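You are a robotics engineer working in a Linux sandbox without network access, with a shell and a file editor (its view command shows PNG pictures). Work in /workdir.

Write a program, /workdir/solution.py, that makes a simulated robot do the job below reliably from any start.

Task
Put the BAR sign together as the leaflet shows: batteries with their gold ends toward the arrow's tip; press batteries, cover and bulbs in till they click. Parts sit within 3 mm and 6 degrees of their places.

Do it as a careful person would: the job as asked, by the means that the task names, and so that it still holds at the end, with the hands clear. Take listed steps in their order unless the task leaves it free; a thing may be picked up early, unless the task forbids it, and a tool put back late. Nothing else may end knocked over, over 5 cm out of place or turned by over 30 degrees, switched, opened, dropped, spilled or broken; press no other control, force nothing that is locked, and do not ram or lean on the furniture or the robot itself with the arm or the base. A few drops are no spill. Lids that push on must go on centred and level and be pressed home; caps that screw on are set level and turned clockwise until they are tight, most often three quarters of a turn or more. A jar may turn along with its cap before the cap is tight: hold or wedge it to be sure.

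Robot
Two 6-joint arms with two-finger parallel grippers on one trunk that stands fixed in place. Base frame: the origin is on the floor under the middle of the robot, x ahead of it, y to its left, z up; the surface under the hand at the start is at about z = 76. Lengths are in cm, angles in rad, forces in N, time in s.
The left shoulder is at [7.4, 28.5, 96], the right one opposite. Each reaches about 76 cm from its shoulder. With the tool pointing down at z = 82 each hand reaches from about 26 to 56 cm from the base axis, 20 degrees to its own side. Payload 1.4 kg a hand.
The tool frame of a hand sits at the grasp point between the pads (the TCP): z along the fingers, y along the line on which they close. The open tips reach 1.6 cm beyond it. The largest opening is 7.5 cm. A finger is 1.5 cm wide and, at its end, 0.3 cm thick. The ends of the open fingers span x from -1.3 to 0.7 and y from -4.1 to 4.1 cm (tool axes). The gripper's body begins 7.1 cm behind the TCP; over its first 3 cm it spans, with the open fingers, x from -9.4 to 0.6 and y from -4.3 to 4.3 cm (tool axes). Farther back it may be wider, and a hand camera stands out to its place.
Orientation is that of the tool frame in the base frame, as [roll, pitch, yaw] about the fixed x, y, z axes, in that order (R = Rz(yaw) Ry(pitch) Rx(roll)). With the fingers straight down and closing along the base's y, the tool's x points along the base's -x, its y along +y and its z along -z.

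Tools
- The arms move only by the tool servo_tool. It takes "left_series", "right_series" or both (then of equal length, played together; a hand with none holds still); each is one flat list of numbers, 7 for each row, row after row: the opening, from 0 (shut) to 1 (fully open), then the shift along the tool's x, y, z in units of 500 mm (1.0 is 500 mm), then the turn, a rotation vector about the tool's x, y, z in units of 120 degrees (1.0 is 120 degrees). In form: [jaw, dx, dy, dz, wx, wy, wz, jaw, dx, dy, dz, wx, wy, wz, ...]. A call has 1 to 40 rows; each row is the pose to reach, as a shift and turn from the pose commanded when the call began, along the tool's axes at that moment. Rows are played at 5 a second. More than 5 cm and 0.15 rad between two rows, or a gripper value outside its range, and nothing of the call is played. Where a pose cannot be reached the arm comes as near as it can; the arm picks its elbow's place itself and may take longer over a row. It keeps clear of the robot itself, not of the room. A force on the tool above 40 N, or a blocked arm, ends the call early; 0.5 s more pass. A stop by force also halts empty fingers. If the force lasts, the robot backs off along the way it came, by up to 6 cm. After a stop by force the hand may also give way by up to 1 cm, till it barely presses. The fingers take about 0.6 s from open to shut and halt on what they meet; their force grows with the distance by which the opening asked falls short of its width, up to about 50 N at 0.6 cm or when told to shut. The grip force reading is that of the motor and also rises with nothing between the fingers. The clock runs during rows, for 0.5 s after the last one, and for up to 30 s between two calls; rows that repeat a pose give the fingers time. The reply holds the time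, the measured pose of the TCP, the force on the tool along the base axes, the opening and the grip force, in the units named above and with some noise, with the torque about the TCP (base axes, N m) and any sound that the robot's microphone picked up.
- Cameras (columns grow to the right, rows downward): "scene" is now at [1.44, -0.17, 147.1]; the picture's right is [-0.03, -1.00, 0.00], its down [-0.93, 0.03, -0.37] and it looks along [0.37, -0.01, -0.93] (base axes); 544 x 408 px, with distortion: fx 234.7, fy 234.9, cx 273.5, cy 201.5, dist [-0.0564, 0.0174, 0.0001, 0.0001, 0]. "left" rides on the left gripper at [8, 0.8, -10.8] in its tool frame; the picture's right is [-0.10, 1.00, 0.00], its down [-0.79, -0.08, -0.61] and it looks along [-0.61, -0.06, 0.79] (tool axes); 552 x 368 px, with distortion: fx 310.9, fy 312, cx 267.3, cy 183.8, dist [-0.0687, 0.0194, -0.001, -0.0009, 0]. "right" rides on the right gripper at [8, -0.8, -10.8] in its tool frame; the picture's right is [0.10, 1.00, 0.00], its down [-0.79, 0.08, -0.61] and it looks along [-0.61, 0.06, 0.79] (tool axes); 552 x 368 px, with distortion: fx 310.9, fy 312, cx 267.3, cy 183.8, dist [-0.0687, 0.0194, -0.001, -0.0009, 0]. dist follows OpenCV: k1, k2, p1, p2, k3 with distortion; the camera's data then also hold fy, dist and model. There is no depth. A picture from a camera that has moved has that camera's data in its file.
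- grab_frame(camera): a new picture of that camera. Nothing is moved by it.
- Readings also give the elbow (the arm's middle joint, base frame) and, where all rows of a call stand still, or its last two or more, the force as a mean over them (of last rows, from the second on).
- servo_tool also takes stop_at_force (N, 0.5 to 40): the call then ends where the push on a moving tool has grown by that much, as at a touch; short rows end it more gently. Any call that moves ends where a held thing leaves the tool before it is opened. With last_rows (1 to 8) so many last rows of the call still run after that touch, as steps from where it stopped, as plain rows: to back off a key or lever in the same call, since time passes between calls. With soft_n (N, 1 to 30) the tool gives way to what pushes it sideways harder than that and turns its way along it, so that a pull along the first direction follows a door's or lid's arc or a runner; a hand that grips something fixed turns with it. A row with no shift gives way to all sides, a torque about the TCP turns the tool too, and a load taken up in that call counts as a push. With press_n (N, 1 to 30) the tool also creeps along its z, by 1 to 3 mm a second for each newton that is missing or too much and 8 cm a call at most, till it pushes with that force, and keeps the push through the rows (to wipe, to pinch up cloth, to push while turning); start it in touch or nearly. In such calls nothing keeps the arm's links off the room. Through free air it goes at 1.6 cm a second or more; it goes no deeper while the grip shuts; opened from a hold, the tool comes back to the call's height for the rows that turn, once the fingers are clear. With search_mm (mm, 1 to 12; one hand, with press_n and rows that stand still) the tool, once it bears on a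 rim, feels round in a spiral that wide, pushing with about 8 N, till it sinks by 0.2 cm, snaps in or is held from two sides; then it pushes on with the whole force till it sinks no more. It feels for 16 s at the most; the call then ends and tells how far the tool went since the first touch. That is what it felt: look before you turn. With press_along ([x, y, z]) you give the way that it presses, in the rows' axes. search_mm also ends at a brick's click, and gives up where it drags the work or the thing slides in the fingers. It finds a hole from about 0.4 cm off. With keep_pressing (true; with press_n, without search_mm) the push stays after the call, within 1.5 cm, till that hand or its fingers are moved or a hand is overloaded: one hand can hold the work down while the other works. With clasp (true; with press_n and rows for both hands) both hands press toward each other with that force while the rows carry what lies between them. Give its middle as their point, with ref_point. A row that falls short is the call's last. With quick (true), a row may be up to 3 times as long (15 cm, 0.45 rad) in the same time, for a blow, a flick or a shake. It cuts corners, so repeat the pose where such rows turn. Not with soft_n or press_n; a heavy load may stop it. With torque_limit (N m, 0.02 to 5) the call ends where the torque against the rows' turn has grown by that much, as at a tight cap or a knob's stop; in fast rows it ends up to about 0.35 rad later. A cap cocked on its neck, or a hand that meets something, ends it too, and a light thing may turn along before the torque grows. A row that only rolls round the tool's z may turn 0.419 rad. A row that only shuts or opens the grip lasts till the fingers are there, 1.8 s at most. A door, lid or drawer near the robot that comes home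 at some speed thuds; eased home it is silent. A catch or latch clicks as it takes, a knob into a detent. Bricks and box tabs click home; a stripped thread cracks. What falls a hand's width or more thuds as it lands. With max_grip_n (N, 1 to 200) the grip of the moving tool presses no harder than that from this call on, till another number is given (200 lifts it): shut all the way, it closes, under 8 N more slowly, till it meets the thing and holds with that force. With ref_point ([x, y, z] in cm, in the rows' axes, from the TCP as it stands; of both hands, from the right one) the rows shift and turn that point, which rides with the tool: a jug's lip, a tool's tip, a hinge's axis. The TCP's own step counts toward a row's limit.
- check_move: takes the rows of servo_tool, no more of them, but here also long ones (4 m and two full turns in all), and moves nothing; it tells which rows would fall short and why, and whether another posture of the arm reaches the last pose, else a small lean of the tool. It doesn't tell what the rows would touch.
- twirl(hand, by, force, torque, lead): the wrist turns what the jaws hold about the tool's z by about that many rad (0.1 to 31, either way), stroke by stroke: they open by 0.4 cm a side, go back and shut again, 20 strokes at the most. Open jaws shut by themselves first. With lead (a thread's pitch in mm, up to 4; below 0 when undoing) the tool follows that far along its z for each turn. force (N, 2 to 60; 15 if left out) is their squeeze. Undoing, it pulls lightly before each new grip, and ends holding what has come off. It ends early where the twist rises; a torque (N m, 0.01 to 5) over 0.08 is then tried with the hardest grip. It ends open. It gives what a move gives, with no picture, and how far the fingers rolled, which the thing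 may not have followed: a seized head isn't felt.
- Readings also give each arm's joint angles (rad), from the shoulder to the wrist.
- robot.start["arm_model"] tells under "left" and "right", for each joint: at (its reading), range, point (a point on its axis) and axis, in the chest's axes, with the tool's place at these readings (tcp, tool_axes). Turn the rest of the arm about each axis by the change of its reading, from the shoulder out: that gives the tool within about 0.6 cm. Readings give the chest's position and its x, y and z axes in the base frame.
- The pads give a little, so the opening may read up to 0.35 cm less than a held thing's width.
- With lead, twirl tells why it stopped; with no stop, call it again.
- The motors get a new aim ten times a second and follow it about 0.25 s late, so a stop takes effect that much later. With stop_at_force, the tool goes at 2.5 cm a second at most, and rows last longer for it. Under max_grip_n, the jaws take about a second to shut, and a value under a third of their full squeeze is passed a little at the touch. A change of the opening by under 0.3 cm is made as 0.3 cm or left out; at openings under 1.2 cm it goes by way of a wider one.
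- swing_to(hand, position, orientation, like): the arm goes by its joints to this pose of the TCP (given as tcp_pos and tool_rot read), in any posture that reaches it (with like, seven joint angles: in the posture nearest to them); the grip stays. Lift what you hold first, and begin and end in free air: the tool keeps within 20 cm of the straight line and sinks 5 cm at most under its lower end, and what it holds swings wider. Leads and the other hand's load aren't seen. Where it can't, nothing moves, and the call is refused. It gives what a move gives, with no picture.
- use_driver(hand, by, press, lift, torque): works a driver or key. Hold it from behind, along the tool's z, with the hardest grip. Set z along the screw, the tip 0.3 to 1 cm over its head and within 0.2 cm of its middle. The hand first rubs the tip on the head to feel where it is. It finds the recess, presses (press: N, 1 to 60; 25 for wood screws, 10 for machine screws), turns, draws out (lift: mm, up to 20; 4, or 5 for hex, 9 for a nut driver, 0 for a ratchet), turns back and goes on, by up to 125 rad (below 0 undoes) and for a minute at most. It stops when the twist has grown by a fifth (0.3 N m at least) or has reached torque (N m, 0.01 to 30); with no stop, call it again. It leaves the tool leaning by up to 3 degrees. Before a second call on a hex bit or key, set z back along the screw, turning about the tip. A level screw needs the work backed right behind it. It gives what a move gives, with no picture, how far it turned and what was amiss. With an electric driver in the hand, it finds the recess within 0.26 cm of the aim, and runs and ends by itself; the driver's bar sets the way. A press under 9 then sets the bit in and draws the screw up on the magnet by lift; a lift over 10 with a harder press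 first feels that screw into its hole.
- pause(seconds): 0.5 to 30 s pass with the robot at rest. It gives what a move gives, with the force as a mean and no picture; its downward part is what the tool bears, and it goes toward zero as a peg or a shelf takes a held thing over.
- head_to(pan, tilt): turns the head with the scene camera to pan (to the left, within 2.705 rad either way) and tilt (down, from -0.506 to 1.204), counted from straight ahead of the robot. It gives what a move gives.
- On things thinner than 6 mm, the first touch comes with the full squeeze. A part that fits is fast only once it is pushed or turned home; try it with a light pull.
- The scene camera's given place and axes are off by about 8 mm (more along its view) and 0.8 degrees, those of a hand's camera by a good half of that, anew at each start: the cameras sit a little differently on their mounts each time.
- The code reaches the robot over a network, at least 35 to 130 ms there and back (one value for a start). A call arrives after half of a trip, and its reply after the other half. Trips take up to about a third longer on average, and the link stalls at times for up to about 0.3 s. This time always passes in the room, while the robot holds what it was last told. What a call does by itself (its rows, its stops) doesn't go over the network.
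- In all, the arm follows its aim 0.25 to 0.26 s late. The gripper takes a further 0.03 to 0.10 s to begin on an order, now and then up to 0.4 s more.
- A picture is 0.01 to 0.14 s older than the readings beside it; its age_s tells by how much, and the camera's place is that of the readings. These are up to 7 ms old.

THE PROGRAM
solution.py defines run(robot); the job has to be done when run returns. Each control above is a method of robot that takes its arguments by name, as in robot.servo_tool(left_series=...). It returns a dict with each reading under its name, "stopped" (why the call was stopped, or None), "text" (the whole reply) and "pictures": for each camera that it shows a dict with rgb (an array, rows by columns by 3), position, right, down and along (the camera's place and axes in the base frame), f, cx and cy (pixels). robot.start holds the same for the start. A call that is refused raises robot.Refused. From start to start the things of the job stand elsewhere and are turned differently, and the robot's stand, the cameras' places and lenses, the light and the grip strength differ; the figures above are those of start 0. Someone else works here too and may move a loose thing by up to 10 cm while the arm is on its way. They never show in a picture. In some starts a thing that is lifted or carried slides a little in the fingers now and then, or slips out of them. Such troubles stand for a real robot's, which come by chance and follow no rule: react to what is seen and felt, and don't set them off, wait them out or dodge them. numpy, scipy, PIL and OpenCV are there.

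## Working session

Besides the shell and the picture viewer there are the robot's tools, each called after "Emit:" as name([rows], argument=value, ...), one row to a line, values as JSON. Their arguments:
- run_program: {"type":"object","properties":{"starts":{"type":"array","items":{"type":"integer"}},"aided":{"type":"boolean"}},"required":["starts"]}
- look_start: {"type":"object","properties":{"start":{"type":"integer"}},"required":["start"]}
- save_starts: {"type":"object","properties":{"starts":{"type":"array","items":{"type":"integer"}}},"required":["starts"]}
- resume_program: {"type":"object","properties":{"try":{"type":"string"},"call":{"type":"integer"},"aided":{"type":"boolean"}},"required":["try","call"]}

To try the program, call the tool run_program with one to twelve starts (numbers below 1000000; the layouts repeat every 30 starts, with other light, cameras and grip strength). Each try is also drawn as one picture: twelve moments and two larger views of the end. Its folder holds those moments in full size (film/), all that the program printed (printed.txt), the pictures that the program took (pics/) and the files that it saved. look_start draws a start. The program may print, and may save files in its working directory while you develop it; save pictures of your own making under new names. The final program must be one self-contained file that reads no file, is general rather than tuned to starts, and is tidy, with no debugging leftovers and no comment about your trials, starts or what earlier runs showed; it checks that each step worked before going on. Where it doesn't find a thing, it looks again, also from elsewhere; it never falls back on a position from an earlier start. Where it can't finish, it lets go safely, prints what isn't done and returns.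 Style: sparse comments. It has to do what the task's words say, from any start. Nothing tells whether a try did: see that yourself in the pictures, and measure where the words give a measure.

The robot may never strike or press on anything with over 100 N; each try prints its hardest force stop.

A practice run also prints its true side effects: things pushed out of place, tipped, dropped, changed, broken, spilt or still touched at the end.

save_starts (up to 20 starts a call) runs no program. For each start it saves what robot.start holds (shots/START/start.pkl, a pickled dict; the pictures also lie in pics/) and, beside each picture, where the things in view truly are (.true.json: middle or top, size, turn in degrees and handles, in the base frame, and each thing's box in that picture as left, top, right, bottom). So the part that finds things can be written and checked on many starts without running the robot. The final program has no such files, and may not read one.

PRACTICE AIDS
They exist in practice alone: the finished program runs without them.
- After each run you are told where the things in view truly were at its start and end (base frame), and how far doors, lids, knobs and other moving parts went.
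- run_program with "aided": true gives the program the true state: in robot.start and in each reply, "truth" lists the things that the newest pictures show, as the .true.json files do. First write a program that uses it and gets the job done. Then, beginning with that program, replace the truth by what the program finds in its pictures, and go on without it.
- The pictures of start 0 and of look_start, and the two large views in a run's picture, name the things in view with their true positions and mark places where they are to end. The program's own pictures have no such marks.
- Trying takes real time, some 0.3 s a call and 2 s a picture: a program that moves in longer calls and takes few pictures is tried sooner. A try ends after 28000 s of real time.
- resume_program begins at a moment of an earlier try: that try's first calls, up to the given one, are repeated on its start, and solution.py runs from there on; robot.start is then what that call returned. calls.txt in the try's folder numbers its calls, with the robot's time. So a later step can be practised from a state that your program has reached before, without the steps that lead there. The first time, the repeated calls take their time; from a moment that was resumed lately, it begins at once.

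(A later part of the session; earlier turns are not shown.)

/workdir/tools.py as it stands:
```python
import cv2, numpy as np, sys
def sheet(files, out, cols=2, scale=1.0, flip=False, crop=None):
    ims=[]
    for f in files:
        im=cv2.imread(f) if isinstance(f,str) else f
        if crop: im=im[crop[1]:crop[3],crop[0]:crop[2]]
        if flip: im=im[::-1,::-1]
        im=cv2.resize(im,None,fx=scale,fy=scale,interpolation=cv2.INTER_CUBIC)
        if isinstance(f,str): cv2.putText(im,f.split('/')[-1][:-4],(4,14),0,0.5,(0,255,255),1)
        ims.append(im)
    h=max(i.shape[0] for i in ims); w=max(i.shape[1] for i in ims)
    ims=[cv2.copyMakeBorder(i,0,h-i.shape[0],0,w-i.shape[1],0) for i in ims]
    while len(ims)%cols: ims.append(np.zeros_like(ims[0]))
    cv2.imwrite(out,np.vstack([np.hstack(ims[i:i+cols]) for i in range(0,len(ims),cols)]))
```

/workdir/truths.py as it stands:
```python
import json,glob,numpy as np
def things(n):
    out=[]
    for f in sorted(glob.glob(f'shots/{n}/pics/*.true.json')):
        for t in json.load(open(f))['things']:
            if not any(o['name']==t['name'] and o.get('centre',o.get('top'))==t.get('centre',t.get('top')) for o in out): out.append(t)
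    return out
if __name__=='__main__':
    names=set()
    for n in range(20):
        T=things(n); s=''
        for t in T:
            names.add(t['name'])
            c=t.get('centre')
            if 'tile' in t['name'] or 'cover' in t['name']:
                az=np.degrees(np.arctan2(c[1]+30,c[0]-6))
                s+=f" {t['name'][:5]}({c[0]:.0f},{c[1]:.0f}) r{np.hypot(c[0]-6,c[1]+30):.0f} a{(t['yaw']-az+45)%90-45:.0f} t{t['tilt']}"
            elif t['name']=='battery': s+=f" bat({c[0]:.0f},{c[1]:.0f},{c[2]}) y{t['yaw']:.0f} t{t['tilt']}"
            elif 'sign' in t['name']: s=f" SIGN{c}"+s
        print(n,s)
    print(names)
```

```bash
cd /workdir && cat src/e_arm.py src/f_room.py
```

```text
# ---------------------------------------------------------------- arms

JOINTS = [0, 1, 3, 4, 5, 6]
# Learnt for each arm: six joint offsets, the sag of three joints, the base's shift, the first joint's play.
ERROR_SPREAD = np.array([0.04] * 6 + [0.012] * 3 + [1.5] * 3 + [0.002])
PLAY = np.array([0.0022, 0.0005, 0.0005, 0.0005, 0.001, 0.0005])
STIFFNESS = np.array([6000, 7500, 6500, 1100, 1000, 1000])


class Arm:
    def __init__(self, robot, side):
        self.robot, self.side = robot, side
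        start, model = robot.start, robot.start['arm_model'][side]
        chest = pose(start['chest position'], rot(rotvec(np.array(start['chest axes']).T)))
        self.zero, self.limits = np.array(model['at'])[JOINTS], np.array(model['range'])[JOINTS]
        self.points = apply(chest, np.array(model['point'])[JOINTS])
        self.axes = unit(np.array(model['axis'])[JOINTS] @ chest[:3, :3].T)
        self.tool_at_zero = chest @ pose(model['tcp'], rot(rotvec(np.array(model['tool_axes']).T)))
        self.base = self.points[0]
        self.outward = np.sign(self.base[1])
        self.forget()
        self.way = np.zeros(6)
        self.trail = np.outer([1, -1], [0.003, 0.007, 0.003, 0.006, 0.005, 0.004])
        self.heard = ''
        self.note(start)
        self.command, self.aim, self.astray = self.read, self.q, False
        self.opening = self.width
        self.mount = inv(self.read) @ Picture(start['pictures'][side]).place

    def forget(self):
        self.errors, self.sightings = np.zeros(len(ERROR_SPREAD)), []

    def note(self, reply):
        turn = Rotation.from_euler('xyz', reply[self.side + '_tool_rot']).as_matrix()
        self.read = pose(reply[self.side + '_tcp_pos'], turn)
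        self.q = self.inverse(self.read[None], np.array(reply[self.side + '_joint angles'])[JOINTS], False)[0][0]
        self.width = reply[self.side + '_width']
        self.force = np.array(reply[self.side + '_contact_force'])

    def chain(self, q):
        """Tool poses, joint points and joint axes for rows of joint angles."""
        T, points, axes = np.tile(np.eye(4), (len(q), 1, 1)), [], []
        for point, axis, angle in zip(self.points, self.axes, (q - self.zero).T):
            points.append(T[:, :3, :3] @ point + T[:, :3, 3])
            axes.append(T[:, :3, :3] @ axis)
            link = np.tile(np.eye(4), (len(q), 1, 1))
            link[:, :3, :3] = Rotation.from_rotvec(np.outer(angle, axis)).as_matrix()
            link[:, :3, 3] = point - link[:, :3, :3] @ point
            T = T @ link
        return T @ self.tool_at_zero, np.stack(points, 1), np.stack(axes, 1)

    def true_chain(self, q, errors):
        T, points, axes = self.chain(q)
        true = q + errors[:6]
        levers = np.cross(axes[:, 1:4], T[:, None, :3, 3] - points[:, 1:4])[..., 2]
        true[:, 1:4] += errors[6:9] * levers / 40
        T, points, axes = self.chain(true)
        return pose(errors[9:12]) @ T, points + errors[9:12], axes

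    def inverse(self, goals, q=None, true=True):
        """Joint angles for tool poses, and how far each set stays inside the joints' ranges."""
        if q is None:
            q = np.tile([0, 0.7, 1.3, 0.8, np.pi / 2, 0], (len(goals), 1))
            for joint, now, wanted in ((0, lambda T: T[:, :3, 3] - self.base, goals[:, :3, 3] - self.base),
                                       (5, lambda T: T[:, :3, 1], goals[:, :3, 1])):
                T, _, axes = self.chain(q)
                turn = np.arctan2(wanted[:, 1], wanted[:, 0]) - np.arctan2(now(T)[:, 1], now(T)[:, 0])
                q[:, joint] += turn * np.sign(axes[:, joint, 2])
        q = np.broadcast_to(q, (len(goals), 6)).copy()
        busy, miss = np.arange(len(goals)), np.ones(len(goals))
        for _ in range(25):
            T, points, axes = self.true_chain(q[busy], self.errors) if true else self.chain(q[busy])
            turn = rotvec(goals[busy, :3, :3] @ T[:, :3, :3].transpose(0, 2, 1))
            e = np.c_[(goals[busy, :3, 3] - T[:, :3, 3]) / 30, turn]
            Jt = np.concatenate([np.cross(axes, T[:, None, :3, 3] - points) / 30, axes], 2)
            step = np.linalg.solve(Jt @ Jt.transpose(0, 2, 1) + 1e-5 * np.eye(6), Jt @ e[..., None])[..., 0]
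            q[busy] += step / np.maximum(1, np.abs(step).max(1) / 0.4)[:, None]
            miss[busy] = np.abs(e).max(1)
            busy = busy[miss[busy] > 5e-5]
            if not len(busy):
                break
        q[:, [0, 5]] = (q[:, [0, 5]] + np.pi) % (2 * np.pi) - np.pi
        margin = np.minimum(q - self.limits[:, 0], self.limits[:, 1] - q)
        return q, np.where(miss < 1e-3, margin.min(1), -1)

    def first_reached(self, goals, margin=0.25):
        reached = self.inverse(np.array(goals))[1] > margin
        return goals[reached.argmax()] if reached.any() else None

    def predicted(self, q, way, errors):
        play = PLAY + np.eye(6)[0] * errors[12]
        return self.true_chain(np.atleast_2d(q - play * way), errors)[0]

    @property
    def tool(self):
        """Where the tool truly is, as far as is known."""
        return self.predicted(self.q, self.way, self.errors)[0]

    def learn(self, tool, info):
        """Refits the arm's errors with one more sighting of the tool's true pose."""
        floor = np.diag(np.square([0.0015] * 3 + [0.05] * 3))
        weight = np.linalg.cholesky(np.linalg.inv(np.linalg.inv(info + 1e-3 * np.eye(6)) + floor)).T
        self.sightings.append((self.q, self.way, tool, weight))
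        q, way, seen, weights = (np.array(column) for column in zip(*self.sightings))

        def miss(errors):
            D = inv(seen) @ self.predicted(q, way, errors)
            return (weights @ np.c_[rotvec(D[:, :3, :3]), D[:, :3, 3]][..., None])[..., 0]

        prior = np.diag(1 / ERROR_SPREAD ** 2)
        for _ in range(3):
            r = miss(self.errors)
            J = np.array([(miss(self.errors + e) - r).ravel() for e in np.eye(len(prior)) * 1e-5]).T / 1e-5
            weighted = J.T * np.repeat(1 / (1 + (r ** 2).sum(1) / 40), 6)
            self.errors = self.errors - np.linalg.solve(weighted @ J + prior, weighted @ r.ravel() + prior @ self.errors)

    def play(self, poses, opening=None, **options):
        """Sends commanded poses to the robot and tells whether all of them were played."""
        self.opening = float(np.clip(self.opening if opening is None else opening, 0, FULL))
        for i in range(0, len(poses), 40):
            moves = [between(self.command, T) for T in poses[i:i + 40]]
            rows = [np.r_[self.opening / FULL, d[3:] / 50, d[:3] / (120 * DEG)] for d in moves]
            reply = self.robot.servo_tool(**{self.side + '_series': np.ravel(rows).tolist()}, **options)
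            self.note(reply)
            self.reply = reply
            self.heard += reply.get('heard') or ''
            self.command = poses[i:i + 40][-1]
            if reply['stopped'] or 'press_n' in options:
                self.command, self.aim, self.astray = self.read, self.q, True
                return False
        return True

    def rows(self, aims, pace=1.0):
        rows = []
        for a, b in zip(aims, aims[1:]):
            T = self.chain(np.linspace(a, b, 9))[0]
            d = np.array([between(A, B) for A, B in zip(T, T[1:])])
            n = int(max(norm(d[:, 3:]).max() / 3.2, norm(d[:, :3]).max() / 0.11) * 8 / pace) + 1
            rows += list(self.chain(np.linspace(a, b, n + 1)[1:])[0])
        return rows

    def push(self, force, point, pace=0.4):
        """The joints are springs: aims them beyond where they stand so that a point of the hand pushes with this force."""
        _, points, axes = self.true_chain(self.q[None], self.errors)
        aim = self.q + np.cross(axes[0], point - points[0]) @ force / STIFFNESS
        rows = self.rows([self.aim, aim], pace)
        if self.play(rows + rows[-1:] * 2):
            self.aim = aim

    def follow(self, path, opening=None, pace=1.0, free=True, **options):
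        """Moves through joint angles, leading each joint by as much as it is known to trail."""
        play = PLAY + np.eye(6)[0] * self.errors[12]
        last, way, aims = self.q - play * self.way, self.way, [self.aim]
        for q in path:
            way = np.where(np.abs(q - last) > 4e-4, np.sign(q - last), way)
            lead = np.where(way > 0, self.trail[1], self.trail[0]) * np.abs(way)
            aims.append(q + play * way - lead)
            last = q
        rows = self.rows(aims, pace)
        before = self.q
        done = self.play(rows + rows[-1:], opening, **options)
        self.way = way
        if done:
            self.aim = aims[-1]
            if free and not self.astray:
                moved = (self.q - before) * way > 0.012
                side = (way > 0).astype(int)[moved]
                self.trail[side, moved] += 0.25 * (np.clip(self.q - self.aim, -0.02, 0.02)[moved] - self.trail[side, moved])
        return done

    def straight(self, goal, opening=None, **options):
        """Moves the tool along a straight line."""
        start = self.tool
        d = between(start, goal)
        n = int(max(norm(d[3:]) / 2.5, norm(d[:3]) / 0.09)) + 1
        goals = np.array([start @ motion(d * (i + 1) / n) for i in range(n)])
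        path, margin = self.inverse(goals, self.q)
        if margin.min() < 0:
            raise Trouble('a pose is out of reach')
        return self.follow(path, opening, **options)

    def gaps(self, tools, boxes, width, load=()):
        """How clear of the boxes the hand and the points of its load stay at each pose."""
        balls = np.vstack([hand_points(width)] + [np.c_[P, np.zeros(len(P))] for P in load])
        P = balls[:, :3] @ tools[:, :3, :3].transpose(0, 2, 1) + tools[:, None, :3, 3]
        return (clearance(P, boxes) - balls[:, 3]).min(1)

    def travel(self, goal, boxes, load=(), opening=None):
        """Goes to a pose in free air, arching over whatever is in the way."""
        self.regain()
        end, margin = self.inverse(goal[None])
        if margin[0] < 0:
            raise Trouble('a pose is out of reach')
        tools = self.true_chain(np.linspace(self.q, end[0], 9), self.errors)[0]
        length = norm(np.diff(tools[:, :3, 3], axis=0)).sum() + 15 * norm(between(tools[0], goal)[:3])
        share = np.linspace(0, 1, int(length / 3) + 3)
        plain = self.q + np.outer(share, end[0] - self.q)
        tools = self.true_chain(plain, self.errors)[0]
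        inward = unit((self.base - tools[:, :3, 3]) * (1, 1, 0))
        ramp = np.minimum(share, 1 - share) * length
        width = max(self.width, opening or 0)
        best = None
        for up, back in ((0, 0), (2, 0), (3, 3), (5, 1), (6, 6), (9, 3), (10, 10), (14, 8), (16, 16)):
            arch = tools.copy()
            arch[:, :3, 3] += (up * Z + back * inward) * np.tanh(1.2 * ramp / (up + 1))[:, None]
            path, margin = self.inverse(arch, plain)
            gaps = self.gaps(arch, boxes, width, load)
            needed = np.minimum(1.8, np.minimum(gaps[0] + 0.2 * share * length, gaps[-1] + 0.2 * (1 - share) * length))
            short = (needed - gaps).max()
            if margin[1:].min() >= 0 and (best is None or short < best[0]):
                best = short, path
                if short < 0.05:
                    break
        if best is None or best[0] > 1.2:
            raise Trouble('no clear way')
        if not self.follow(best[1][1:], opening) and self.reply['stopped']:
            raise Trouble('the arm was stopped on its way')

    def grip(self, opening, **options):
        self.play([self.command] * 4, opening, **options)

    def regain(self):
        """After a stop the commanded pose is unknown; an absolute move in free air settles it again."""
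        if self.astray:
            angles = Rotation.from_matrix(self.read[:3, :3]).as_euler('xyz')
            goal, q = self.read, self.q
            try:
                self.note(self.robot.swing_to(hand=self.side, position=goal[:3, 3].tolist(), orientation=angles.tolist(),
                                              like=np.insert(q, 2, 0).tolist()))
            except self.robot.Refused:
                return
            self.command, self.aim, self.astray = goal, q, False

    def picture(self, mask=True):
        pic = Picture(self.robot.grab_frame(camera=self.side)['pictures'][self.side])
        pic.place = self.tool @ self.mount
        for piece in hand_outlines(self.width) if mask else []:
            pic.cover(apply(inv(self.mount), piece))
        return pic

    def measure_mount(self):
        """Finds how the camera sits on the hand from the outlines of its open fingers."""
        pic = self.picture(mask=False)
        fit = Fit(pic, self.tool, lambda eye: finger_edges(self.width), [0.004] * 3 + [0.4] * 3,
                  [24, 18, 12, 8, 5, 3, 2], pivot=pic.place)
        if fit.share > 0.7:
            self.mount = inv(fit.pose) @ pic.place
        return fit.share > 0.7


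# ---------------------------------------------------------------- what is where

# Views for learning an arm's errors: the thing, a place in its frame, and the hand's azimuth, least tilt and roll.
VIEWS = {
    'left': [('sign', (0, -6, 14), -10, 20, 0), ('sign', (-9, -4, 9), 0, 25, 0), ('sign', (9, -5, 10), -20, 25, 0),
             ('sign', (-13, -4, 8), 0, 20, 80), ('sign', (-4, -13, 10), 0, 10, -30), ('sign', (14, -13, 10), 10, 15, 0)],
    'right': [('sign', (15, -7, 14), 35, 22, 0), ('sign', (10, -11, 11), 50, 20, 0), ('sign', (17, -5, 8), 35, 28, 0),
              ('sign', (18, -14, 10), 40, 10, 30), ('board', (20, -10, 17), 0, 10, 0), ('board', (27, -4, 15), -5, 12, 0)],
}
TILTS = [rot(rot(Z * way * np.pi / 4) @ X * angle * DEG) for way in range(8) for angle in (8, 16, 24, 32)]


class Room:
    """Both arms, and what is known of the things on the table."""

    def __init__(self, robot):
        self.robot = robot
        self.arms = [Arm(robot, 'left'), Arm(robot, 'right')]
        self.board, self.sign, self.eye = Board(), Sign(), None
        self.parts = [Battery(), Battery(), Cover(), Tile('B', 'cream'), Tile('A', 'yellow'), Tile('R', 'teal')]
        self.parts += [Bulb(colour) for colour, places in SOCKETS.items() for _ in places]

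    def solids(self, *skipped):
        things = [thing for thing in [self.board, self.sign] + self.parts if thing.pose is not None and thing not in skipped]
        return [box for thing in things for box in carried(thing.pose, thing.solid)]

    def boxes(self, *skipped):
        """All that a hand has to keep clear of."""
        backdrop = [] if self.board.pose is None else carried(self.board.pose, self.board.backdrop)
        return [block((15, -120, TABLE - 10), (130, 120, TABLE))] + backdrop + self.solids(*skipped)

    def screens(self, *skipped):
        """All that can hide an edge from a camera."""
        fixed = [(self.board, [self.board.tray]), (self.sign, self.sign.fittings)]
        return self.solids(self.board, self.sign, *skipped) + [box for thing, boxes in fixed for box in carried(thing.pose, boxes)]

    def ground(self, *skipped):
        """A function that gives the height of the topmost surface under points."""
        def cell(P):
            return np.clip(np.round((P[..., :2] + (0, 100)) * 5), 0, 999).astype(np.int32)

        heights = np.full((1000, 1000), TABLE, np.float32)
        for C in sorted((apply(B, corners(half)) for B, half in self.solids(*skipped)), key=lambda C: C[:, 2].max()):
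            cv2.fillConvexPoly(heights, cv2.convexHull(cell(C)), C[:, 2].max())
        return lambda P: heights[tuple(np.moveaxis(cell(P), -1, 0)[::-1])]

    def park(self, arm):
        home = pose((20, 48 * arm.outward, TABLE + 23), DOWN)
        if norm(arm.tool[:3, 3] - home[:3, 3]) > 4:
            arm.travel(home, self.boxes(), opening=FULL)

    def use(self, arm):
        for other in self.arms:
            if other is not arm:
                self.park(other)

    def scene(self):
        """A picture from the head, with the arms out of the way."""
        self.use(None)
        pic = Picture(self.robot.grab_frame(camera='scene')['pictures']['scene'])
        if self.eye is not None:
            pic.place = self.eye
        return pic

    def find_board(self):
        """The board, level and at its known height, fixes the head camera's place."""
        top = TABLE + BOARD_HEIGHT
        places = grid(np.arange(40, 80, 1.5), np.arange(-35, 35, 1.5), np.arange(-110, -69, 4) * DEG)
        poses = np.array([level((x, y, top), yaw) for x, y, yaw in places])
        for pan, tilt in ((0, 0.95), (0, 1.1), (0.3, 0.9), (-0.3, 0.9)):
            self.robot.head_to(pan=pan, tilt=tilt)
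            pic = self.scene()
            fit = best_fit((Fit(pic, guess, self.board.edges, [0.014] * 3 + [1.2] * 3, [5, 4, 3, 2], pivot=pic.place)
                            for _, guess in search(pic, self.board, poses, (0, 0, 0.03, 1, 1, 0), 2)), 0.45, 60)
            if fit:
                self.board.pose = flat(fit.pose, top)
                self.eye = pic.place = self.board.pose @ inv(fit.pose) @ pic.place
                return pic
        raise Trouble('the board is not in sight')

    def find_sign(self, pic):
        sign = self.sign
        places = grid(np.arange(-36, 20, 1.5), np.arange(-15, 13, 1.5), np.arange(-40, 41, 5) * DEG)
        poses = np.array([self.board.pose @ level((x, y, 0), yaw) for x, y, yaw in places])
        fit = best_fit((Fit(pic, guess, sign.edges, (0.002, 0.002, 0.05, 1, 1, 0.05), [3, 2, 2, 1.5], carried(guess, sign.fittings))
                        for _, guess in search(pic, sign, poses, (0, 0, 0.05, 1, 1, 0), 2)), 0.45, 150)
        if not fit:
            raise Trouble('the sign is not in sight')
        sign.pose = flat(fit.pose, TABLE + BOARD_HEIGHT)

    def fit_target(self, target, arm, pic, rough=False):
        """Fits the sign or the board in a hand's picture. With rough, the arm may be far from where it is thought to be."""
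        starts = [None]
        if rough:
            turns = np.arange(-14, 15, 1.75) * DEG
            steps = grid(turns, turns, (-0.07, 0, 0.07), [0], [0], (-2, 0, 2))
            poses = pic.place @ np.array([motion(d) for d in steps]) @ inv(pic.place) @ target.pose
            starts = [T for _, T in search(pic, target, poses, [0.03] * 3 + [0.6] * 3, 5, 1.2)]
        spread = [0.05] * 3 + [2] * 3 if rough else [0.02] * 3 + [0.7] * 3
        fits = (Fit(pic, target.pose, target.edges, spread, reaches, self.screens(), pivot=arm.tool, start=start)
                for start in starts for reaches in ([7, 5, 3, 2], [13, 9, 5, 3, 2], [24, 18, 14, 10, 7, 4, 2, 2]))
        return best_fit(fits, 0.72, 50, 0.85)

    def calibrate(self, arm):
        """Learns an arm's errors from several views of the sign and the board."""
        self.use(arm)
        arm.forget()
        for name, place, azimuth, tilt, roll in VIEWS[arm.side]:
            target = getattr(self, name)
            turns = [hand_turn(azimuth * DEG, (tilt + more) * DEG, roll * DEG) for more in range(0, 31, 5)]
            goal = arm.first_reached([pose(apply(target.pose, place), turn) for turn in turns])
            if goal is not None:
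                arm.travel(goal, self.boxes())
                pic = arm.picture()
                fit = (arm.sightings and self.fit_target(target, arm, pic)) or self.fit_target(target, arm, pic, rough=True)
                if fit:
                    arm.learn(target.pose @ inv(fit.pose) @ arm.tool, fit.info)
        return len(arm.sightings) >= 3

    def settled(self, part, places):
        """The poses in which a part can lie at these places: level, and tipped over a step where there is one."""
        ground, hull = self.ground(part), part.hull
        poses = np.array([pose(p) for p in places]).reshape(-1, 1, 4, 4) @ np.array(part.rests)
        poses = poses.reshape(-1, 4, 4)
        poses = poses[part.tips | (poses[:, 2, 2] < 0.9) | (poses[:, 2, 3] < TABLE + BOARD_HEIGHT + part.half[2] + 0.1)]
        under = ground(poses[:, None, :3, 3] + hull @ poses[:, :3, :3].transpose(0, 2, 1))
        tipped = poses[(np.ptp(under, axis=1) > 0.5) & part.tips]
        if len(tipped):
            turns = np.array(TILTS) @ tipped[:, None, :3, :3]
            P = hull @ turns.swapaxes(2, 3)
            heights = (ground(P + tipped[:, None, None, :3, 3]) - P[..., 2]).max(2)
            rows, lowest = np.arange(len(tipped)), heights.argmin(1)
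            tipped[:, :3, :3], tipped[:, 2, 3] = turns[rows, lowest], heights[rows, lowest]
        return np.concatenate([poses, tipped, self.board.pose @ part.homes])

    def hunt(self, part, pic, near=None, within=3.0):
        """Poses at which the picture seems to show such a part, with their likeness, best first."""
        if near is None:
            P = apply(self.board.pose, grid(np.arange(-54, 54, 0.8), np.arange(-34, 23, 0.8), [0]))
            if part.colour == 'black':
                P = P[norm(apply(inv(self.sign.pose), P) - HOLDER * X) > 3]
        else:
            P = near[:3, 3] + grid(*[np.arange(-within, within + 0.1, 0.5)] * 2, [0])
        P[:, 2] = self.ground(part)(P)
        column = P[:, None] + np.linspace(0.6, 2 * part.half[2], 5)[:, None] * Z
        shown = sample(pic.colour(part.colour) * pic.free, pic.pixels(column)).max(1) > 0.3
        poses = self.settled(part, P[shown & (apply(inv(pic.place), P)[:, 2] > 4)])
        if near is not None:
            poses = np.concatenate([poses[norm(poses[:, :2, 3] - near[:2, 3]) < 1.5 * within], [near]])
        poses = poses[clearance(poses[:, :3, 3], self.solids(part, self.board, self.sign)) > 0.3]
        return search(pic, part, poses, np.multiply(part.spread, (0.6, 0.6, 0.8, 0.9, 0.9, 0.4) if part.tips else (0, 0, 1, 1, 1, 0)), 8)

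    def fit_part(self, part, pic, near, within=3.0):
        """Fits a loose part that lies about at the given pose."""
        screens, ground = self.screens(part), self.ground(part)
        fits = [Fit(pic, guess, part.edges, part.spread, [7, 5, 3, 2, 2], screens) for _, guess in self.hunt(part, pic, near, within)]
        resting = []
        for fit in fits:
            hull = apply(fit.pose, part.hull)
            if (hull[:, 2] - ground(hull)).min() < 0.8 and fit.pose[2, 3] > ground(fit.pose[:3, 3]) - 1.5:
                fit.score += 40 * likeness(pic, part, fit.pose[None])[0]
                resting.append(fit)
        return best_fit(resting, 0.62, 14)
```

```bash
cd /workdir && cat src/g_plan.py dev.py p1.py
```

```text
# ---------------------------------------------------------------- choosing grips

NEVER = 1e3


class Planner(Room):
    """Chooses arms, holds and stopping places. Costs are sums of small risks; NEVER marks what cannot be done."""

    def costs(self, arm, tools, openings, boxes):
        """The cost of standing at each tool pose, from the arm's stretch and the hand's nearness to the boxes."""
        shape, tools = tools.shape[:-2], tools.reshape(-1, 4, 4)
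        openings, cost = np.broadcast_to(openings, shape).ravel(), np.full(len(tools), NEVER)
        live = np.flatnonzero(norm((tools[:, :3, 3] - 20 * tools[:, :3, 2] - arm.base)[:, :2]) < 57)
        if len(live):
            margin = arm.inverse(tools[live])[1]
            live, margin = live[margin > 0.14], margin[margin > 0.14]
            cost[live] = 20 * np.maximum(0.55 - margin, 0) ** 2
        for opening in np.unique(openings[live]):
            mine, balls = live[openings[live] == opening], hand_points(opening)
            P = balls[:, :3] @ tools[mine, :3, :3].transpose(0, 2, 1) + tools[mine, None, :3, 3]
            radius = np.broadcast_to(balls[:, 3] + 0.5 * (balls[:, 3] > 0), P.shape[:2])
            owner = np.broadcast_to(np.arange(len(mine))[:, None], P.shape[:2])
            P, radius, owner = P.reshape(-1, 3), radius.ravel(), owner.ravel()
            order = np.argsort(P[:, 2] - radius)
            P, radius, owner = P[order], radius[order], owner[order]
            bottom = P[:, 2] - radius
            for B, half in boxes:
                low = np.searchsorted(bottom, B[2, 3] + np.abs(B[2, :3]) @ half + 1)
                gaps, near = np.full(len(mine), 9.0), clearance(P[:low], [(B, half)], 4.2) - radius[:low]
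                np.minimum.at(gaps, owner[:low][near < 1], near[near < 1])
                cost[mine] += np.where(gaps > 0.04, 5 * np.exp(-np.maximum(gaps, 0) / 0.2), NEVER)
        return cost.reshape(shape)

    def least(self, arm, places, turns, extra, holds, room, boxes):
        """For each place and hold, the least cost over the turns of the part, and the tool pose that gives it."""
        tools = places[:, None, None] @ np.array(turns)[None, None] @ np.array([hold[0] for hold in holds])[None, :, None]
        openings = np.minimum(np.array([hold[1] for hold in holds])[:, None] + room, FULL)
        cost = self.costs(arm, tools, openings, boxes) + extra
        best = cost.argmin(2)
        i, j = np.indices(best.shape)
        return cost[i, j, best], tools[i, j, best], np.broadcast_to(openings, cost.shape)[i, j, best]

    def grasps(self, arm, part, holds, boxes):
        """Cost, tool pose and opening of picking the part up where it lies, for each hold."""
        twists = np.repeat(part.twists, len(part.twins))
        turns = [level((0, 0, 0), twist) @ twin for twist in part.twists for twin in part.twins]
        widths = np.array([hold[1] for hold in holds])[:, None]
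        needed = widths / np.cos(twists) + (2.0 + 2 * part.half[2]) * np.abs(np.tan(twists))
        extra = (twists / 0.2) ** 2 + np.where(needed > FULL - 0.4, NEVER, 0) + part.awkwardness(turns)
        return [column[0] for column in self.least(arm, part.pose[None], turns, extra, holds, np.round(needed - widths + part.room, 1), boxes)]

    def seatings(self, arm, part, seat, holds):
        """Cost and tool pose of putting the part in its seat, for each hold."""
        cost, tools, _ = self.least(arm, (self.sign.pose @ seat)[None], part.twins, part.awkwardness(part.twins), holds, 0.6, self.boxes(part))
        return cost[0], tools[0]

    def stops(self, part):
        """Free, level places between the arms where the part can be set down, in all its turns."""
        places = apply(self.board.pose, grid(np.arange(-16, 13, 4), (-31, -26, -21, -10, -5), [0]))
        ground, ring = self.ground(part), grid(*[np.linspace(-1, 1, 9) * (norm(part.half[:2]) + 1.2)] * 2, [0])
        under = ground(places[:, None] + ring)
        places[:, 2] = under.max(1) + part.half[2]
        places = places[(np.ptp(under, axis=1) < 0.05) & (under.max(1) < TABLE + BOARD_HEIGHT + 0.1) & (places[:, 0] > 30)]
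        return np.array([level(p, yaw) for p in places for yaw in np.arange(part.stances) * np.pi / 8]).reshape(-1, 4, 4)

    def onward(self, part, seat, stops):
        """What it costs to pick the part up at each stop and seat it."""
        total, holds, boxes = np.full(len(stops), NEVER), part.holds, self.boxes(part)
        turns = [twin for twin in part.twins if twin[2, 2] > 0.9999]
        for arm in self.arms:
            cost = self.seatings(arm, part, seat, holds)[0] + [hold[2] for hold in holds]
            best = [i for i in np.argsort(cost)[:4] if cost[i] < NEVER]
            if best:
                picking = self.least(arm, stops, turns, 0, [holds[i] for i in best], part.room, boxes)[0]
                total = np.minimum(total, (picking + cost[best]).min(1))
        return np.minimum(total, 25 + 0.2 * norm(stops[:, :2, 3] - (38, 0)))

    def set_downs(self, arm, part, stops, hold):
        """Cost and tool pose of setting the part down at each stop; it may be let go leaning."""
        leans = [pose(R=rot(hold[0][:3, 1] * lean)) for lean in part.leans]
        leans = [shifted(T, Z * (-part.half[2] - apply(T, part.hull)[:, 2].min())) for T in leans]
        turns = [twin @ lean for lean in leans for twin in part.twins if twin[2, 2] > 0.9999]
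        extra = np.repeat(np.square(part.leans) * 30, len(turns) // len(leans))
        cost, tools, _ = self.least(arm, stops, turns, extra, [hold], part.room, self.boxes(part))
        return cost[:, 0], tools[:, 0]

    def plan(self, part, seat, direct=True, ignored=()):
        """The best way to pick the part up, as (cost, arm, hold, tool pose, opening): to seat it, or else to hand it on."""
        holds, boxes, ways, relays = part.holds, self.boxes(part, *ignored), [], []
        own = np.array([hold[2] for hold in holds])
        for arm in self.arms:
            cost, tools, openings = self.grasps(arm, part, holds, boxes)
            seated = cost + own + self.seatings(arm, part, seat, holds)[0]
            i = seated.argmin()
            ways += [(seated[i], arm, holds[i], tools[i], openings[i])] * direct
            kinds = {}
            for i in np.argsort(cost + own):
                if cost[i] < NEVER:
                    kinds.setdefault(tuple(np.round(holds[i][0][:3, 1])), []).append((cost[i] + own[i], arm, holds[i], tools[i], openings[i]))
            relays += [way for kind in kinds.values() for way in kind[:2]]
        stops = self.stops(part)
        if relays and len(stops) and min([way[0] for way in ways], default=NEVER) > part.relay:
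            onward = self.onward(part, seat, stops)
            ways += [(cost + part.relay + (self.set_downs(arm, part, stops, hold)[0] + onward).min(), arm, hold, tool, opening)
                     for cost, arm, hold, tool, opening in relays]
        best = min(ways, key=lambda way: way[0], default=None)
        return best if best and best[0] < NEVER else None


import pickle, sys, os
np.set_printoptions(precision=2, suppress=True, linewidth=200)
class Spy:
    def __init__(s, robot, first=0):
        s.r, s.start, s.Refused, s.log, s.n, s.truth, s.loud = robot, robot.start, robot.Refused, [], first, robot.start.get('truth') or [], True
    def __getattr__(s, name):
        f = getattr(s.r, name)
        def call(**kw):
            s.n += 1
            o = f(**kw)
            s.log.append((s.n, name, kw, o))
            if o.get('truth'): s.truth = o['truth']
            if s.loud and name != 'grab_frame':
                side = 'left' if 'left_series' in kw or kw.get('hand') == 'left' else 'right'
                extra = {k: v for k, v in o.items() if not k.startswith(('left', 'right', 'chest', 'head', 'text', 'truth', 'pictures', 'stopped in')) and v is not None}
                if extra.get('stopped'): extra['stopped'] = extra['stopped'].replace('; the commanded pose is now the measured one', ' [reset]')[18:]
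                if side + '_mean force' in o and 'press_n' in kw: extra['mean'] = o[side + '_mean force']
                print(s.n, name[:5], side[0], len(kw.get(side + '_series', [])) // 7, {k: v for k, v in kw.items() if 'series' not in k and k not in ('like', 'position', 'orientation', 'press_along')} or '', np.array(o[side + '_tcp_pos']), 'F', np.array(o[side + '_contact_force']), 'w', o[side + '_width'], o[side + '_gripper_force'], extra)
            return o
        return call
    def dump(s): pickle.dump(s.log, open('log.pkl', 'wb'))
    def find(s, name, near=None):
        T = [t for t in s.truth if name in t['name'] and (name != 'battery' or t['name'] == name)]
        if near is not None: T.sort(key=lambda t: norm(np.array(t['centre']) - near))
        return T[0] if T else None
def brief(t): return None if t is None else (t['centre'], t['yaw'], t['tilt'], t['foot_top_z'])
def room(SIGN):
    b = SIGN @ level((20.6, -0.5, 0))
    return [block((20, -90, 60), (110, 90, 76)), (b @ pose((0, 0, -0.6)), np.array([38.5, 15, .6])), (b @ pose((0, 27, 15)), np.array([70, 10, 16.]))]
def sign_body(SIGN):
    return carried(SIGN, Sign().fittings + [block((-17.6, -7.08, 0), (7.7, 7.08, FACE)), block((-8.5, -3.14, 0), (7.7, 3.14, FRAME_TOP)), (level((8.5, 0, FACE / 2), np.pi / 4), np.array([6.5, 6.5, FACE / 2]))])
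def sight(a, SIGN, learn=True, extra=()):
    pic = a.picture()
    f = Fit(pic, SIGN, Sign().edges, [.04] * 3 + [1.2] * 3, [25, 25, 20, 15, 10, 7, 4, 2, 2] if not a.sightings else [12, 8, 5, 3, 2], carried(SIGN, Sign().fittings) + list(extra), pivot=a.tool)
    tool = SIGN @ inv(f.pose) @ a.tool
    print('  sight', a.tool[:3, 3], f.count, round(f.share, 2), 'miss', tool[:3, 3] - a.tool[:3, 3], rotvec(tool[:3, :3] @ a.tool[:3, :3].T) / DEG, 'sd', f.spread[3:])
    if f.share > .55 and f.count > 60:
        if learn: a.learn(inv(a.local) @ tool if 0 else tool, f.info)
        a.local = np.eye(4); a.local = tool @ inv(a.tool)
    pic.place = a.tool @ a.mount
    PICS.append((a.robot.n, a.side, a.tool, a.width, pic.place, a.robot.log[-1][3]))
    return pic
PICS = []
def shot(a):
    pic = a.picture()
    PICS.append((a.robot.n, a.side, a.tool, a.width, pic.place, a.robot.log[-1][3]))
    return pic
def save(name, obj):
    pickle.dump(obj, open(name + '.pkl', 'wb'))
def arm_state(a): return {k: v for k, v in a.__dict__.items() if k != 'robot'}
def arm_from(robot, state):
    a = Arm.__new__(Arm); a.__dict__.update(state); a.robot = robot; return a
def run(robot):
    spy = Spy(robot, FIRST)
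    out, sys.stdout = sys.stdout, open('out.txt', 'w', buffering=1)
    try: main(spy)
    except Exception:
        import traceback; traceback.print_exc(file=sys.stdout); print('EXC', traceback.format_exc()[-300:], file=out)
    finally: spy.dump(); save('pics', PICS); sys.stdout = out
FIRST = 0
import glob
def rundir(n): return glob.glob(f'/workdir/runs/{n:03d}_*')[0]
def restore(r, n, name='arms'):
    k, l, rr = pickle.load(open(f'{rundir(n)}/{name}.pkl', 'rb'))[:3]
    r.n = k
    return arm_from(r, l), arm_from(r, rr)
def keep(r, L, R, name='arms', *more):
    print('KEEP', name, r.n); save(name, (r.n, arm_state(L), arm_state(R)) + more)
def go(a, boxes, p, az, t, roll=0, **kw):
    a.travel(pose(p, hand_turn(az * DEG, t * DEG, roll * DEG)), boxes, **kw)
S0 = level((56, 15.1, 77.2), -np.pi / 2)
def words(a):
    return ' | '.join(l for l in a.reply['text'].split('\n') if not l.startswith(('left_', 'right_', 'chest', 'head', 't:', 'left joints', 'right joints')))
def look(a, pic, shape, guess, spread=(.05, .05, .05, .3, .3, .3), reaches=(12, 8, 5, 3, 2), boxes=()):
    f = Fit(pic, guess, shape.edges, spread, reaches, boxes)
    print('  look', shape.name, f.count, round(f.share, 2), 'moved', f.motion[:3] / DEG, f.motion[3:], 'sd', f.spread[:3] / DEG, f.spread[3:])
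    return f.pose
def rel(seat, T):
    d = between(seat, T); return f'{d[3:]} {d[:3] / DEG}'
def down(a): return (a.tool[:3, :3].T @ -Z).tolist()

def true_board(truth):
    B = np.array([t['centre'] for t in truth if 'bulb' in t['name']])
    return level((B[:, 0].min() + 11.6, B[:, 1].max() + 16, 77.2), -np.pi / 2)
from lib import *
import pickle,time,sys,types
from truths import things
np.set_printoptions(precision=1, suppress=True, linewidth=200)
def tname(part): return {'battery':'battery','cover':'battery cover'}.get(part.name) or (part.colour+(' letter tile' if 'tile' in part.name else ' globe bulb'))
def layout(n,cls=Planner):
    room=cls(types.SimpleNamespace(start=pickle.load(open(f'shots/{n}/start.pkl','rb')))); T=things(n)
    Bs=np.array([t['centre'] for t in T if 'bulb' in t['name']])
    room.board.pose=level((Bs[:,0].min()+11.6,Bs[:,1].max()+16,77.2),-np.pi/2); room.sign.pose=room.board.pose@pose((-20.55,.5,0))
    for part in room.parts[::-1]:
        t=[t for t in T if t['name']==tname(part)][0]; T.remove(t); P=level(t['centre'],t['yaw']*DEG)
        if 'bulb' in part.name: P=pose(np.array(t['centre'])+.85*Z)
        elif t['tilt']>5 and (part.name!='battery' or 76.8<t['centre'][2]<77.8):
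            g=room.ground(part); best=None
            for w in range(36):
                Q=pose(t['centre'],rot(rot(Z*w*10*DEG)@X*t['tilt']*DEG)@P[:3,:3]); H=apply(Q,part.hull); e=(g(H)-H[:,2]).max()
                if best is None or e<best[0]: best=e,Q
            P=part.tidy(best[1])
        part.pose=P
    return room
SEATS=[('battery',pose((HOLDER,v,2.78))) for v in SLOTS]+[('cover',pose((HOLDER,0,FACE+1.04)))]+[('tile '+l,pose((u,0,FACE+.86))) for l,u in FRAMES.items()]+[(c+' bulb',pose((u,v,SOCKET_TOP+1.77))) for c in SOCKETS for u,v in SOCKETS[c]]
def tl(T): return f'{np.arccos(-T[2,2])/DEG:.0f}'
def simulate(room,seats=SEATS):
    out=[]
    for name,seat in seats:
        part=min((p for p in room.parts if p.name==name and not p.fitted),key=lambda p:norm(p.pose[:3,3]-(room.sign.pose@seat)[:3,3])); s=name[:3]+name[-1]+':'
        for k in range(4):
            way=room.plan(part,seat)
            if not way: s+='NONE'; break
            c,arm,hold,tool,op=way; s+=f'{arm.side[0].upper()}{tl(tool)}'
            sc,st=room.seatings(arm,part,seat,[hold])
            if sc[0]<15: s+=f'>{tl(st[0])}({c:.0f})'; break
            stops=room.stops(part); dc,dt=room.set_downs(arm,part,stops,hold); i=(dc+room.onward(part,seat,stops)).argmin(); part.pose=stops[i]; s+=f'({c:.0f})_'
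        part.pose=room.sign.pose@seat; part.fitted=True; out.append(s)
    return ' '.join(out)
if __name__=='__main__':
    for n in map(int,sys.argv[2:]):
        t=time.time(); print(n,simulate(layout(n),SEATS[:int(sys.argv[1])]),round(time.time()-t),flush=True)
```

View /workdir/start0/pics/000_scene.png

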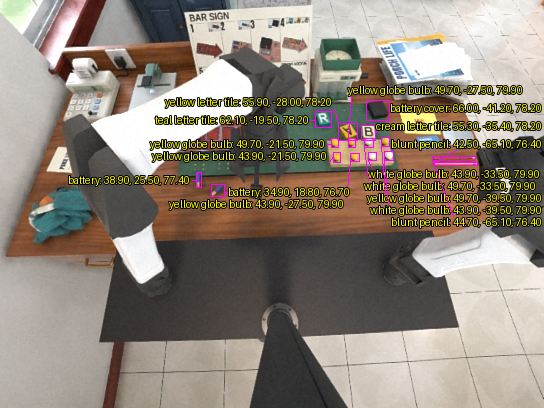

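```bash
cd /workdir && cat view.py truths.py && ls runs && ls runs/016_start1 runs/016_start1/* | head -50 && cat x.py && python3 -c "
from truths import things
for t in things(1): print(t)
"
```

```text
from lib import *
import pickle, glob
from tools import sheet
np.set_printoptions(precision=2, suppress=True, linewidth=200)
def rundir(n): return glob.glob(f'/workdir/runs/{n:03d}_*')[0]
def pics(n):
    out=[]
    for k,side,tool,width,place,o in pickle.load(open(rundir(n)+'/pics.pkl','rb')):
        p=Picture(o['pictures'][side]); p.place=place; p.n=k; p.tool=tool; p.width=width; p.raw=np.asarray(o['pictures'][side]['rgb']); p.truth=o.get('truth'); p.side=side
        if side!='scene':
            for piece in hand_outlines(width): p.cover(apply(inv(place)@tool,piece))
        out.append(p)
    return out
def zoom(p,P,half=70,size=700,dots=(),gamma=1.0,flip=True,label=''):
    c=p.pixels(np.array(P,float)) if len(P)==3 else np.array(P,float)
    k=size/(2*half)*(-1 if flip else 1)
    M=np.array([[k,0,size/2-k*c[0]],[0,k,size/2-k*c[1]]])
    im=cv2.warpAffine((255*(p.raw[...,::-1]/255.)**gamma).astype(np.uint8),M,(size,size),flags=cv2.INTER_CUBIC)
    for D,col in dots:
        D=np.array(D,float)
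        if not len(D): continue
        for u in (p.pixels(D) if D.shape[1]==3 else D)@M[:,:2].T+M[:,2]:
            if np.abs(u).max()<5000: cv2.circle(im,tuple(int(a) for a in np.round(u*4)),5,col,-1,cv2.LINE_AA,2)
    cv2.putText(im,f'{p.n} {label}',(4,16),0,.6,(0,255,255),1)
    return im
def boxdots(boxes,step=.1):
    out=[]
    for B,h in boxes:
        C=corners(h)
        for i in range(8):
            for j in (1,2,4):
                if not i&j: out+=list(apply(B,np.linspace(C[i],C[i|j],int(norm(C[i]-C[i|j])/step)+2)))
    return np.array(out)
def edgedots(T,edges): return apply(T,np.vstack([e[1] for e in edges]))
S0=level((56,15.1,77.2),-np.pi/2)
def unzoom(p,P,half,size,xy,flip=True):
    c=p.pixels(np.array(P,float)) if len(P)==3 else np.array(P,float)
    return c+(np.array(xy,float)-size/2)/(size/(2*half)*(-1 if flip else 1))
def tri(obs,x0):
    from scipy.optimize import least_squares
    r=least_squares(lambda x:np.concatenate([p.pixels(x)-uv for p,uv in obs]),x0); return r.x,np.abs(r.fun).max()
def rundir(n): return glob.glob(f'/workdir/runs/{n:03d}_*')[0] if isinstance(n,int) else '/workdir/runs/%03d_start%d'%n
import json,glob,numpy as np
def things(n):
    out=[]
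    for f in sorted(glob.glob(f'shots/{n}/pics/*.true.json')):
        for t in json.load(open(f))['things']:
            if not any(o['name']==t['name'] and o.get('centre',o.get('top'))==t.get('centre',t.get('top')) for o in out): out.append(t)
    return out
if __name__=='__main__':
    names=set()
    for n in range(20):
        T=things(n); s=''
        for t in T:
            names.add(t['name'])
            c=t.get('centre')
            if 'tile' in t['name'] or 'cover' in t['name']:
                az=np.degrees(np.arctan2(c[1]+30,c[0]-6))
                s+=f" {t['name'][:5]}({c[0]:.0f},{c[1]:.0f}) r{np.hypot(c[0]-6,c[1]+30):.0f} a{(t['yaw']-az+45)%90-45:.0f} t{t['tilt']}"
            elif t['name']=='battery': s+=f" bat({c[0]:.0f},{c[1]:.0f},{c[2]}) y{t['yaw']:.0f} t{t['tilt']}"
            elif 'sign' in t['name']: s=f" SIGN{c}"+s
        print(n,s)
    print(names)
002_start1
003_start0
004_start0
005_start0
006_start0
007_start1
008_start0
009_start0
010_start0
011_start0
012_start0
013_start0
014_start0
015_start1
015_start2
015_start5
016_start1
016_start11
016_start13
016_start14
016_start18
016_start4
016_start5
016_start8
runs/016_start1/arms.pkl
runs/016_start1/calls.txt
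runs/016_start1/film.png
runs/016_start1/log.pkl
runs/016_start1/out.txt
runs/016_start1/pics.pkl
runs/016_start1/printed.txt
runs/016_start1/solution.py
runs/016_start1/world.pkl

runs/016_start1:
arms.pkl
calls.txt
film
film.png
log.pkl
out.txt
pics
pics.pkl
printed.txt
solution.py
world.pkl

runs/016_start1/film:
00_0s.png
01_6s.png
02_6s.png
03_12s.png
04_17s.png
05_28s.png
06_44s.png
07_51s.png
08_56s.png
09_61s.png
10_68s.png
11_72s.png

runs/016_start1/pics:
000_left.json
000_left.png
000_right.json
000_right.png
000_scene.json
000_scene.png
001_left.json
001_left.png
002_right.json
002_right.png
006_scene.json
006_scene.png
def main(r):
    r.loud = False
    room = Room(r)
    print('mount', [a.measure_mount() for a in room.arms])
    pic = room.find_board()
    PICS.append((r.n, 'scene', np.eye(4), 0, pic.place, r.log[-1][3]))
    room.sign.pose = room.find_sign(pic)
    truth = list(r.truth); TB = true_board(truth)
    print('board', room.board.pose[:3, 3], heading(room.board.pose[:3, 0]) / DEG, TB[:3, 3], 'sign', rel(room.board.pose, room.sign.pose))
    see = room.see_sign
    def spy_see(arm, pic, rough=False):
        f = see(arm, pic, rough)
        PICS.append((r.n, arm.side, arm.tool, arm.width, pic.place, r.log[-1][3]))
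        print('  sight', r.n, arm.tool[:3, 3], f.count, round(f.share, 2), 'miss', f.motion[3:], f.motion[:3] / DEG, 'sd', f.spread[3:])
        return f
    room.see_sign = spy_see
    W = room.board.pose @ inv(TB)
    save('world', (room.board.pose, room.sign.pose, W, truth))
    def view(a, p, back):
        p = apply(W, p); az = heading(p - a.base)
        G = np.array([pose(p, hand_turn(az, t * DEG)) @ pose((0, 0, -back)) for t in range(10, 51, 5)])
        ok = a.inverse(G)[1] > .2
        if ok.any():
            a.travel(G[ok.argmax()], room.boxes() + [block((30, -60, 70), (80, -5, 82))] * (a.side == 'right')); shot(a)
        else: print('no view', p)
    L, R = room.arms
    print('left', room.calibrate(L))
    for t in truth:
        if t['name'] == 'battery': view(L, t['centre'], 7)
    print('right', room.calibrate(R))
    view(R, apply(inv(W) @ room.board.pose, (24, -2, 0)), 16)
    for t in truth:
        if 'tile' in t['name'] or 'cover' in t['name']: view(R, t['centre'], 9)
    view(R, apply(inv(W) @ room.board.pose, (22, -9, 3)), 7)
    keep(r, L, R)
{'name': 'cream letter tile', 'centre': [64.0, -18.9, 78.2], 'size': [4.4, 5.4, 2.1], 'yaw': -102.0, 'tilt': 0, 'foot_top_z': [77.2, 79.3]}
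{'name': 'yellow letter tile', 'centre': [72.0, -14.2, 78.2], 'size': [4.4, 5.4, 2.1], 'yaw': 94.0, 'tilt': 0, 'foot_top_z': [77.2, 79.3], 'box': [184, 295, 203, 320]}
{'name': 'teal letter tile', 'centre': [63.6, -32.8, 78.2], 'size': [4.4, 5.4, 2.1], 'yaw': 106.0, 'tilt': 0, 'foot_top_z': [77.2, 79.3]}
{'name': 'yellow globe bulb', 'centre': [48.9, -16.5, 79.9], 'size': [2.5, 2.5, 4.1], 'yaw': -90.0, 'tilt': 0, 'foot_top_z': [77.9, 82.0]}
{'name': 'yellow globe bulb', 'centre': [54.7, -16.5, 79.9], 'size': [2.5, 2.5, 4.1], 'yaw': -90.0, 'tilt': 0, 'foot_top_z': [77.9, 82.0]}
{'name': 'white globe bulb', 'centre': [48.9, -28.5, 79.9], 'size': [2.5, 2.5, 4.1], 'yaw': -90.0, 'tilt': 0, 'foot_top_z': [77.9, 82.0], 'box': [33, 229, 57, 252]}
{'name': 'white globe bulb', 'centre': [54.7, -28.5, 79.9], 'size': [2.5, 2.5, 4.1], 'yaw': -90.0, 'tilt': 0, 'foot_top_z': [77.9, 82.0], 'box': [55, 255, 76, 276]}
{'name': 'yellow globe bulb', 'centre': [54.7, -22.5, 79.9], 'size': [2.5, 2.5, 4.1], 'yaw': -90.0, 'tilt': 0, 'foot_top_z': [77.9, 82.0]}
{'name': 'yellow globe bulb', 'centre': [54.7, -34.5, 79.9], 'size': [2.5, 2.5, 4.1], 'yaw': -90.0, 'tilt': 0, 'foot_top_z': [77.9, 82.0], 'box': [18, 257, 41, 278]}
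{'name': 'white globe bulb', 'centre': [48.9, -34.5, 79.9], 'size': [2.5, 2.5, 4.1], 'yaw': -90.0, 'tilt': 0, 'foot_top_z': [77.9, 82.0], 'box': [-5, 231, 20, 254]}
{'name': 'yellow globe bulb', 'centre': [48.9, -22.5, 79.9], 'size': [2.5, 2.5, 4.1], 'yaw': -90.0, 'tilt': 0, 'foot_top_z': [77.9, 82.0], 'box': [73, 226, 95, 249]}
{'name': 'battery', 'centre': [42.7, 15.1, 76.7], 'size': [5.0, 1.4, 1.4], 'yaw': -28.0, 'tilt': 113, 'foot_top_z': [75.8, 77.6], 'box': [341, 145, 371, 180]}
{'name': 'battery', 'centre': [45.5, 30.6, 77.9], 'size': [5.0, 1.4, 1.4], 'yaw': 145.0, 'tilt': 0, 'foot_top_z': [77.2, 78.6], 'box': [453, 160, 492, 193]}
{'name': 'battery cover', 'centre': [76.8, -33.9, 77.9], 'size': [6.7, 5.9, 2.1], 'yaw': 85.0, 'tilt': 16, 'foot_top_z': [76.0, 79.8]}
{'name': 'blunt pencil', 'centre': [47.5, -60.1, 76.4], 'size': [17.8, 0.7, 0.7], 'yaw': -91.0, 'tilt': 0, 'foot_top_z': [76.0, 76.7]}
{'name': 'blunt pencil', 'centre': [49.7, -60.1, 76.4], 'size': [17.8, 0.7, 0.7], 'yaw': -90.0, 'tilt': 0, 'foot_top_z': [76.0, 76.7]}
```

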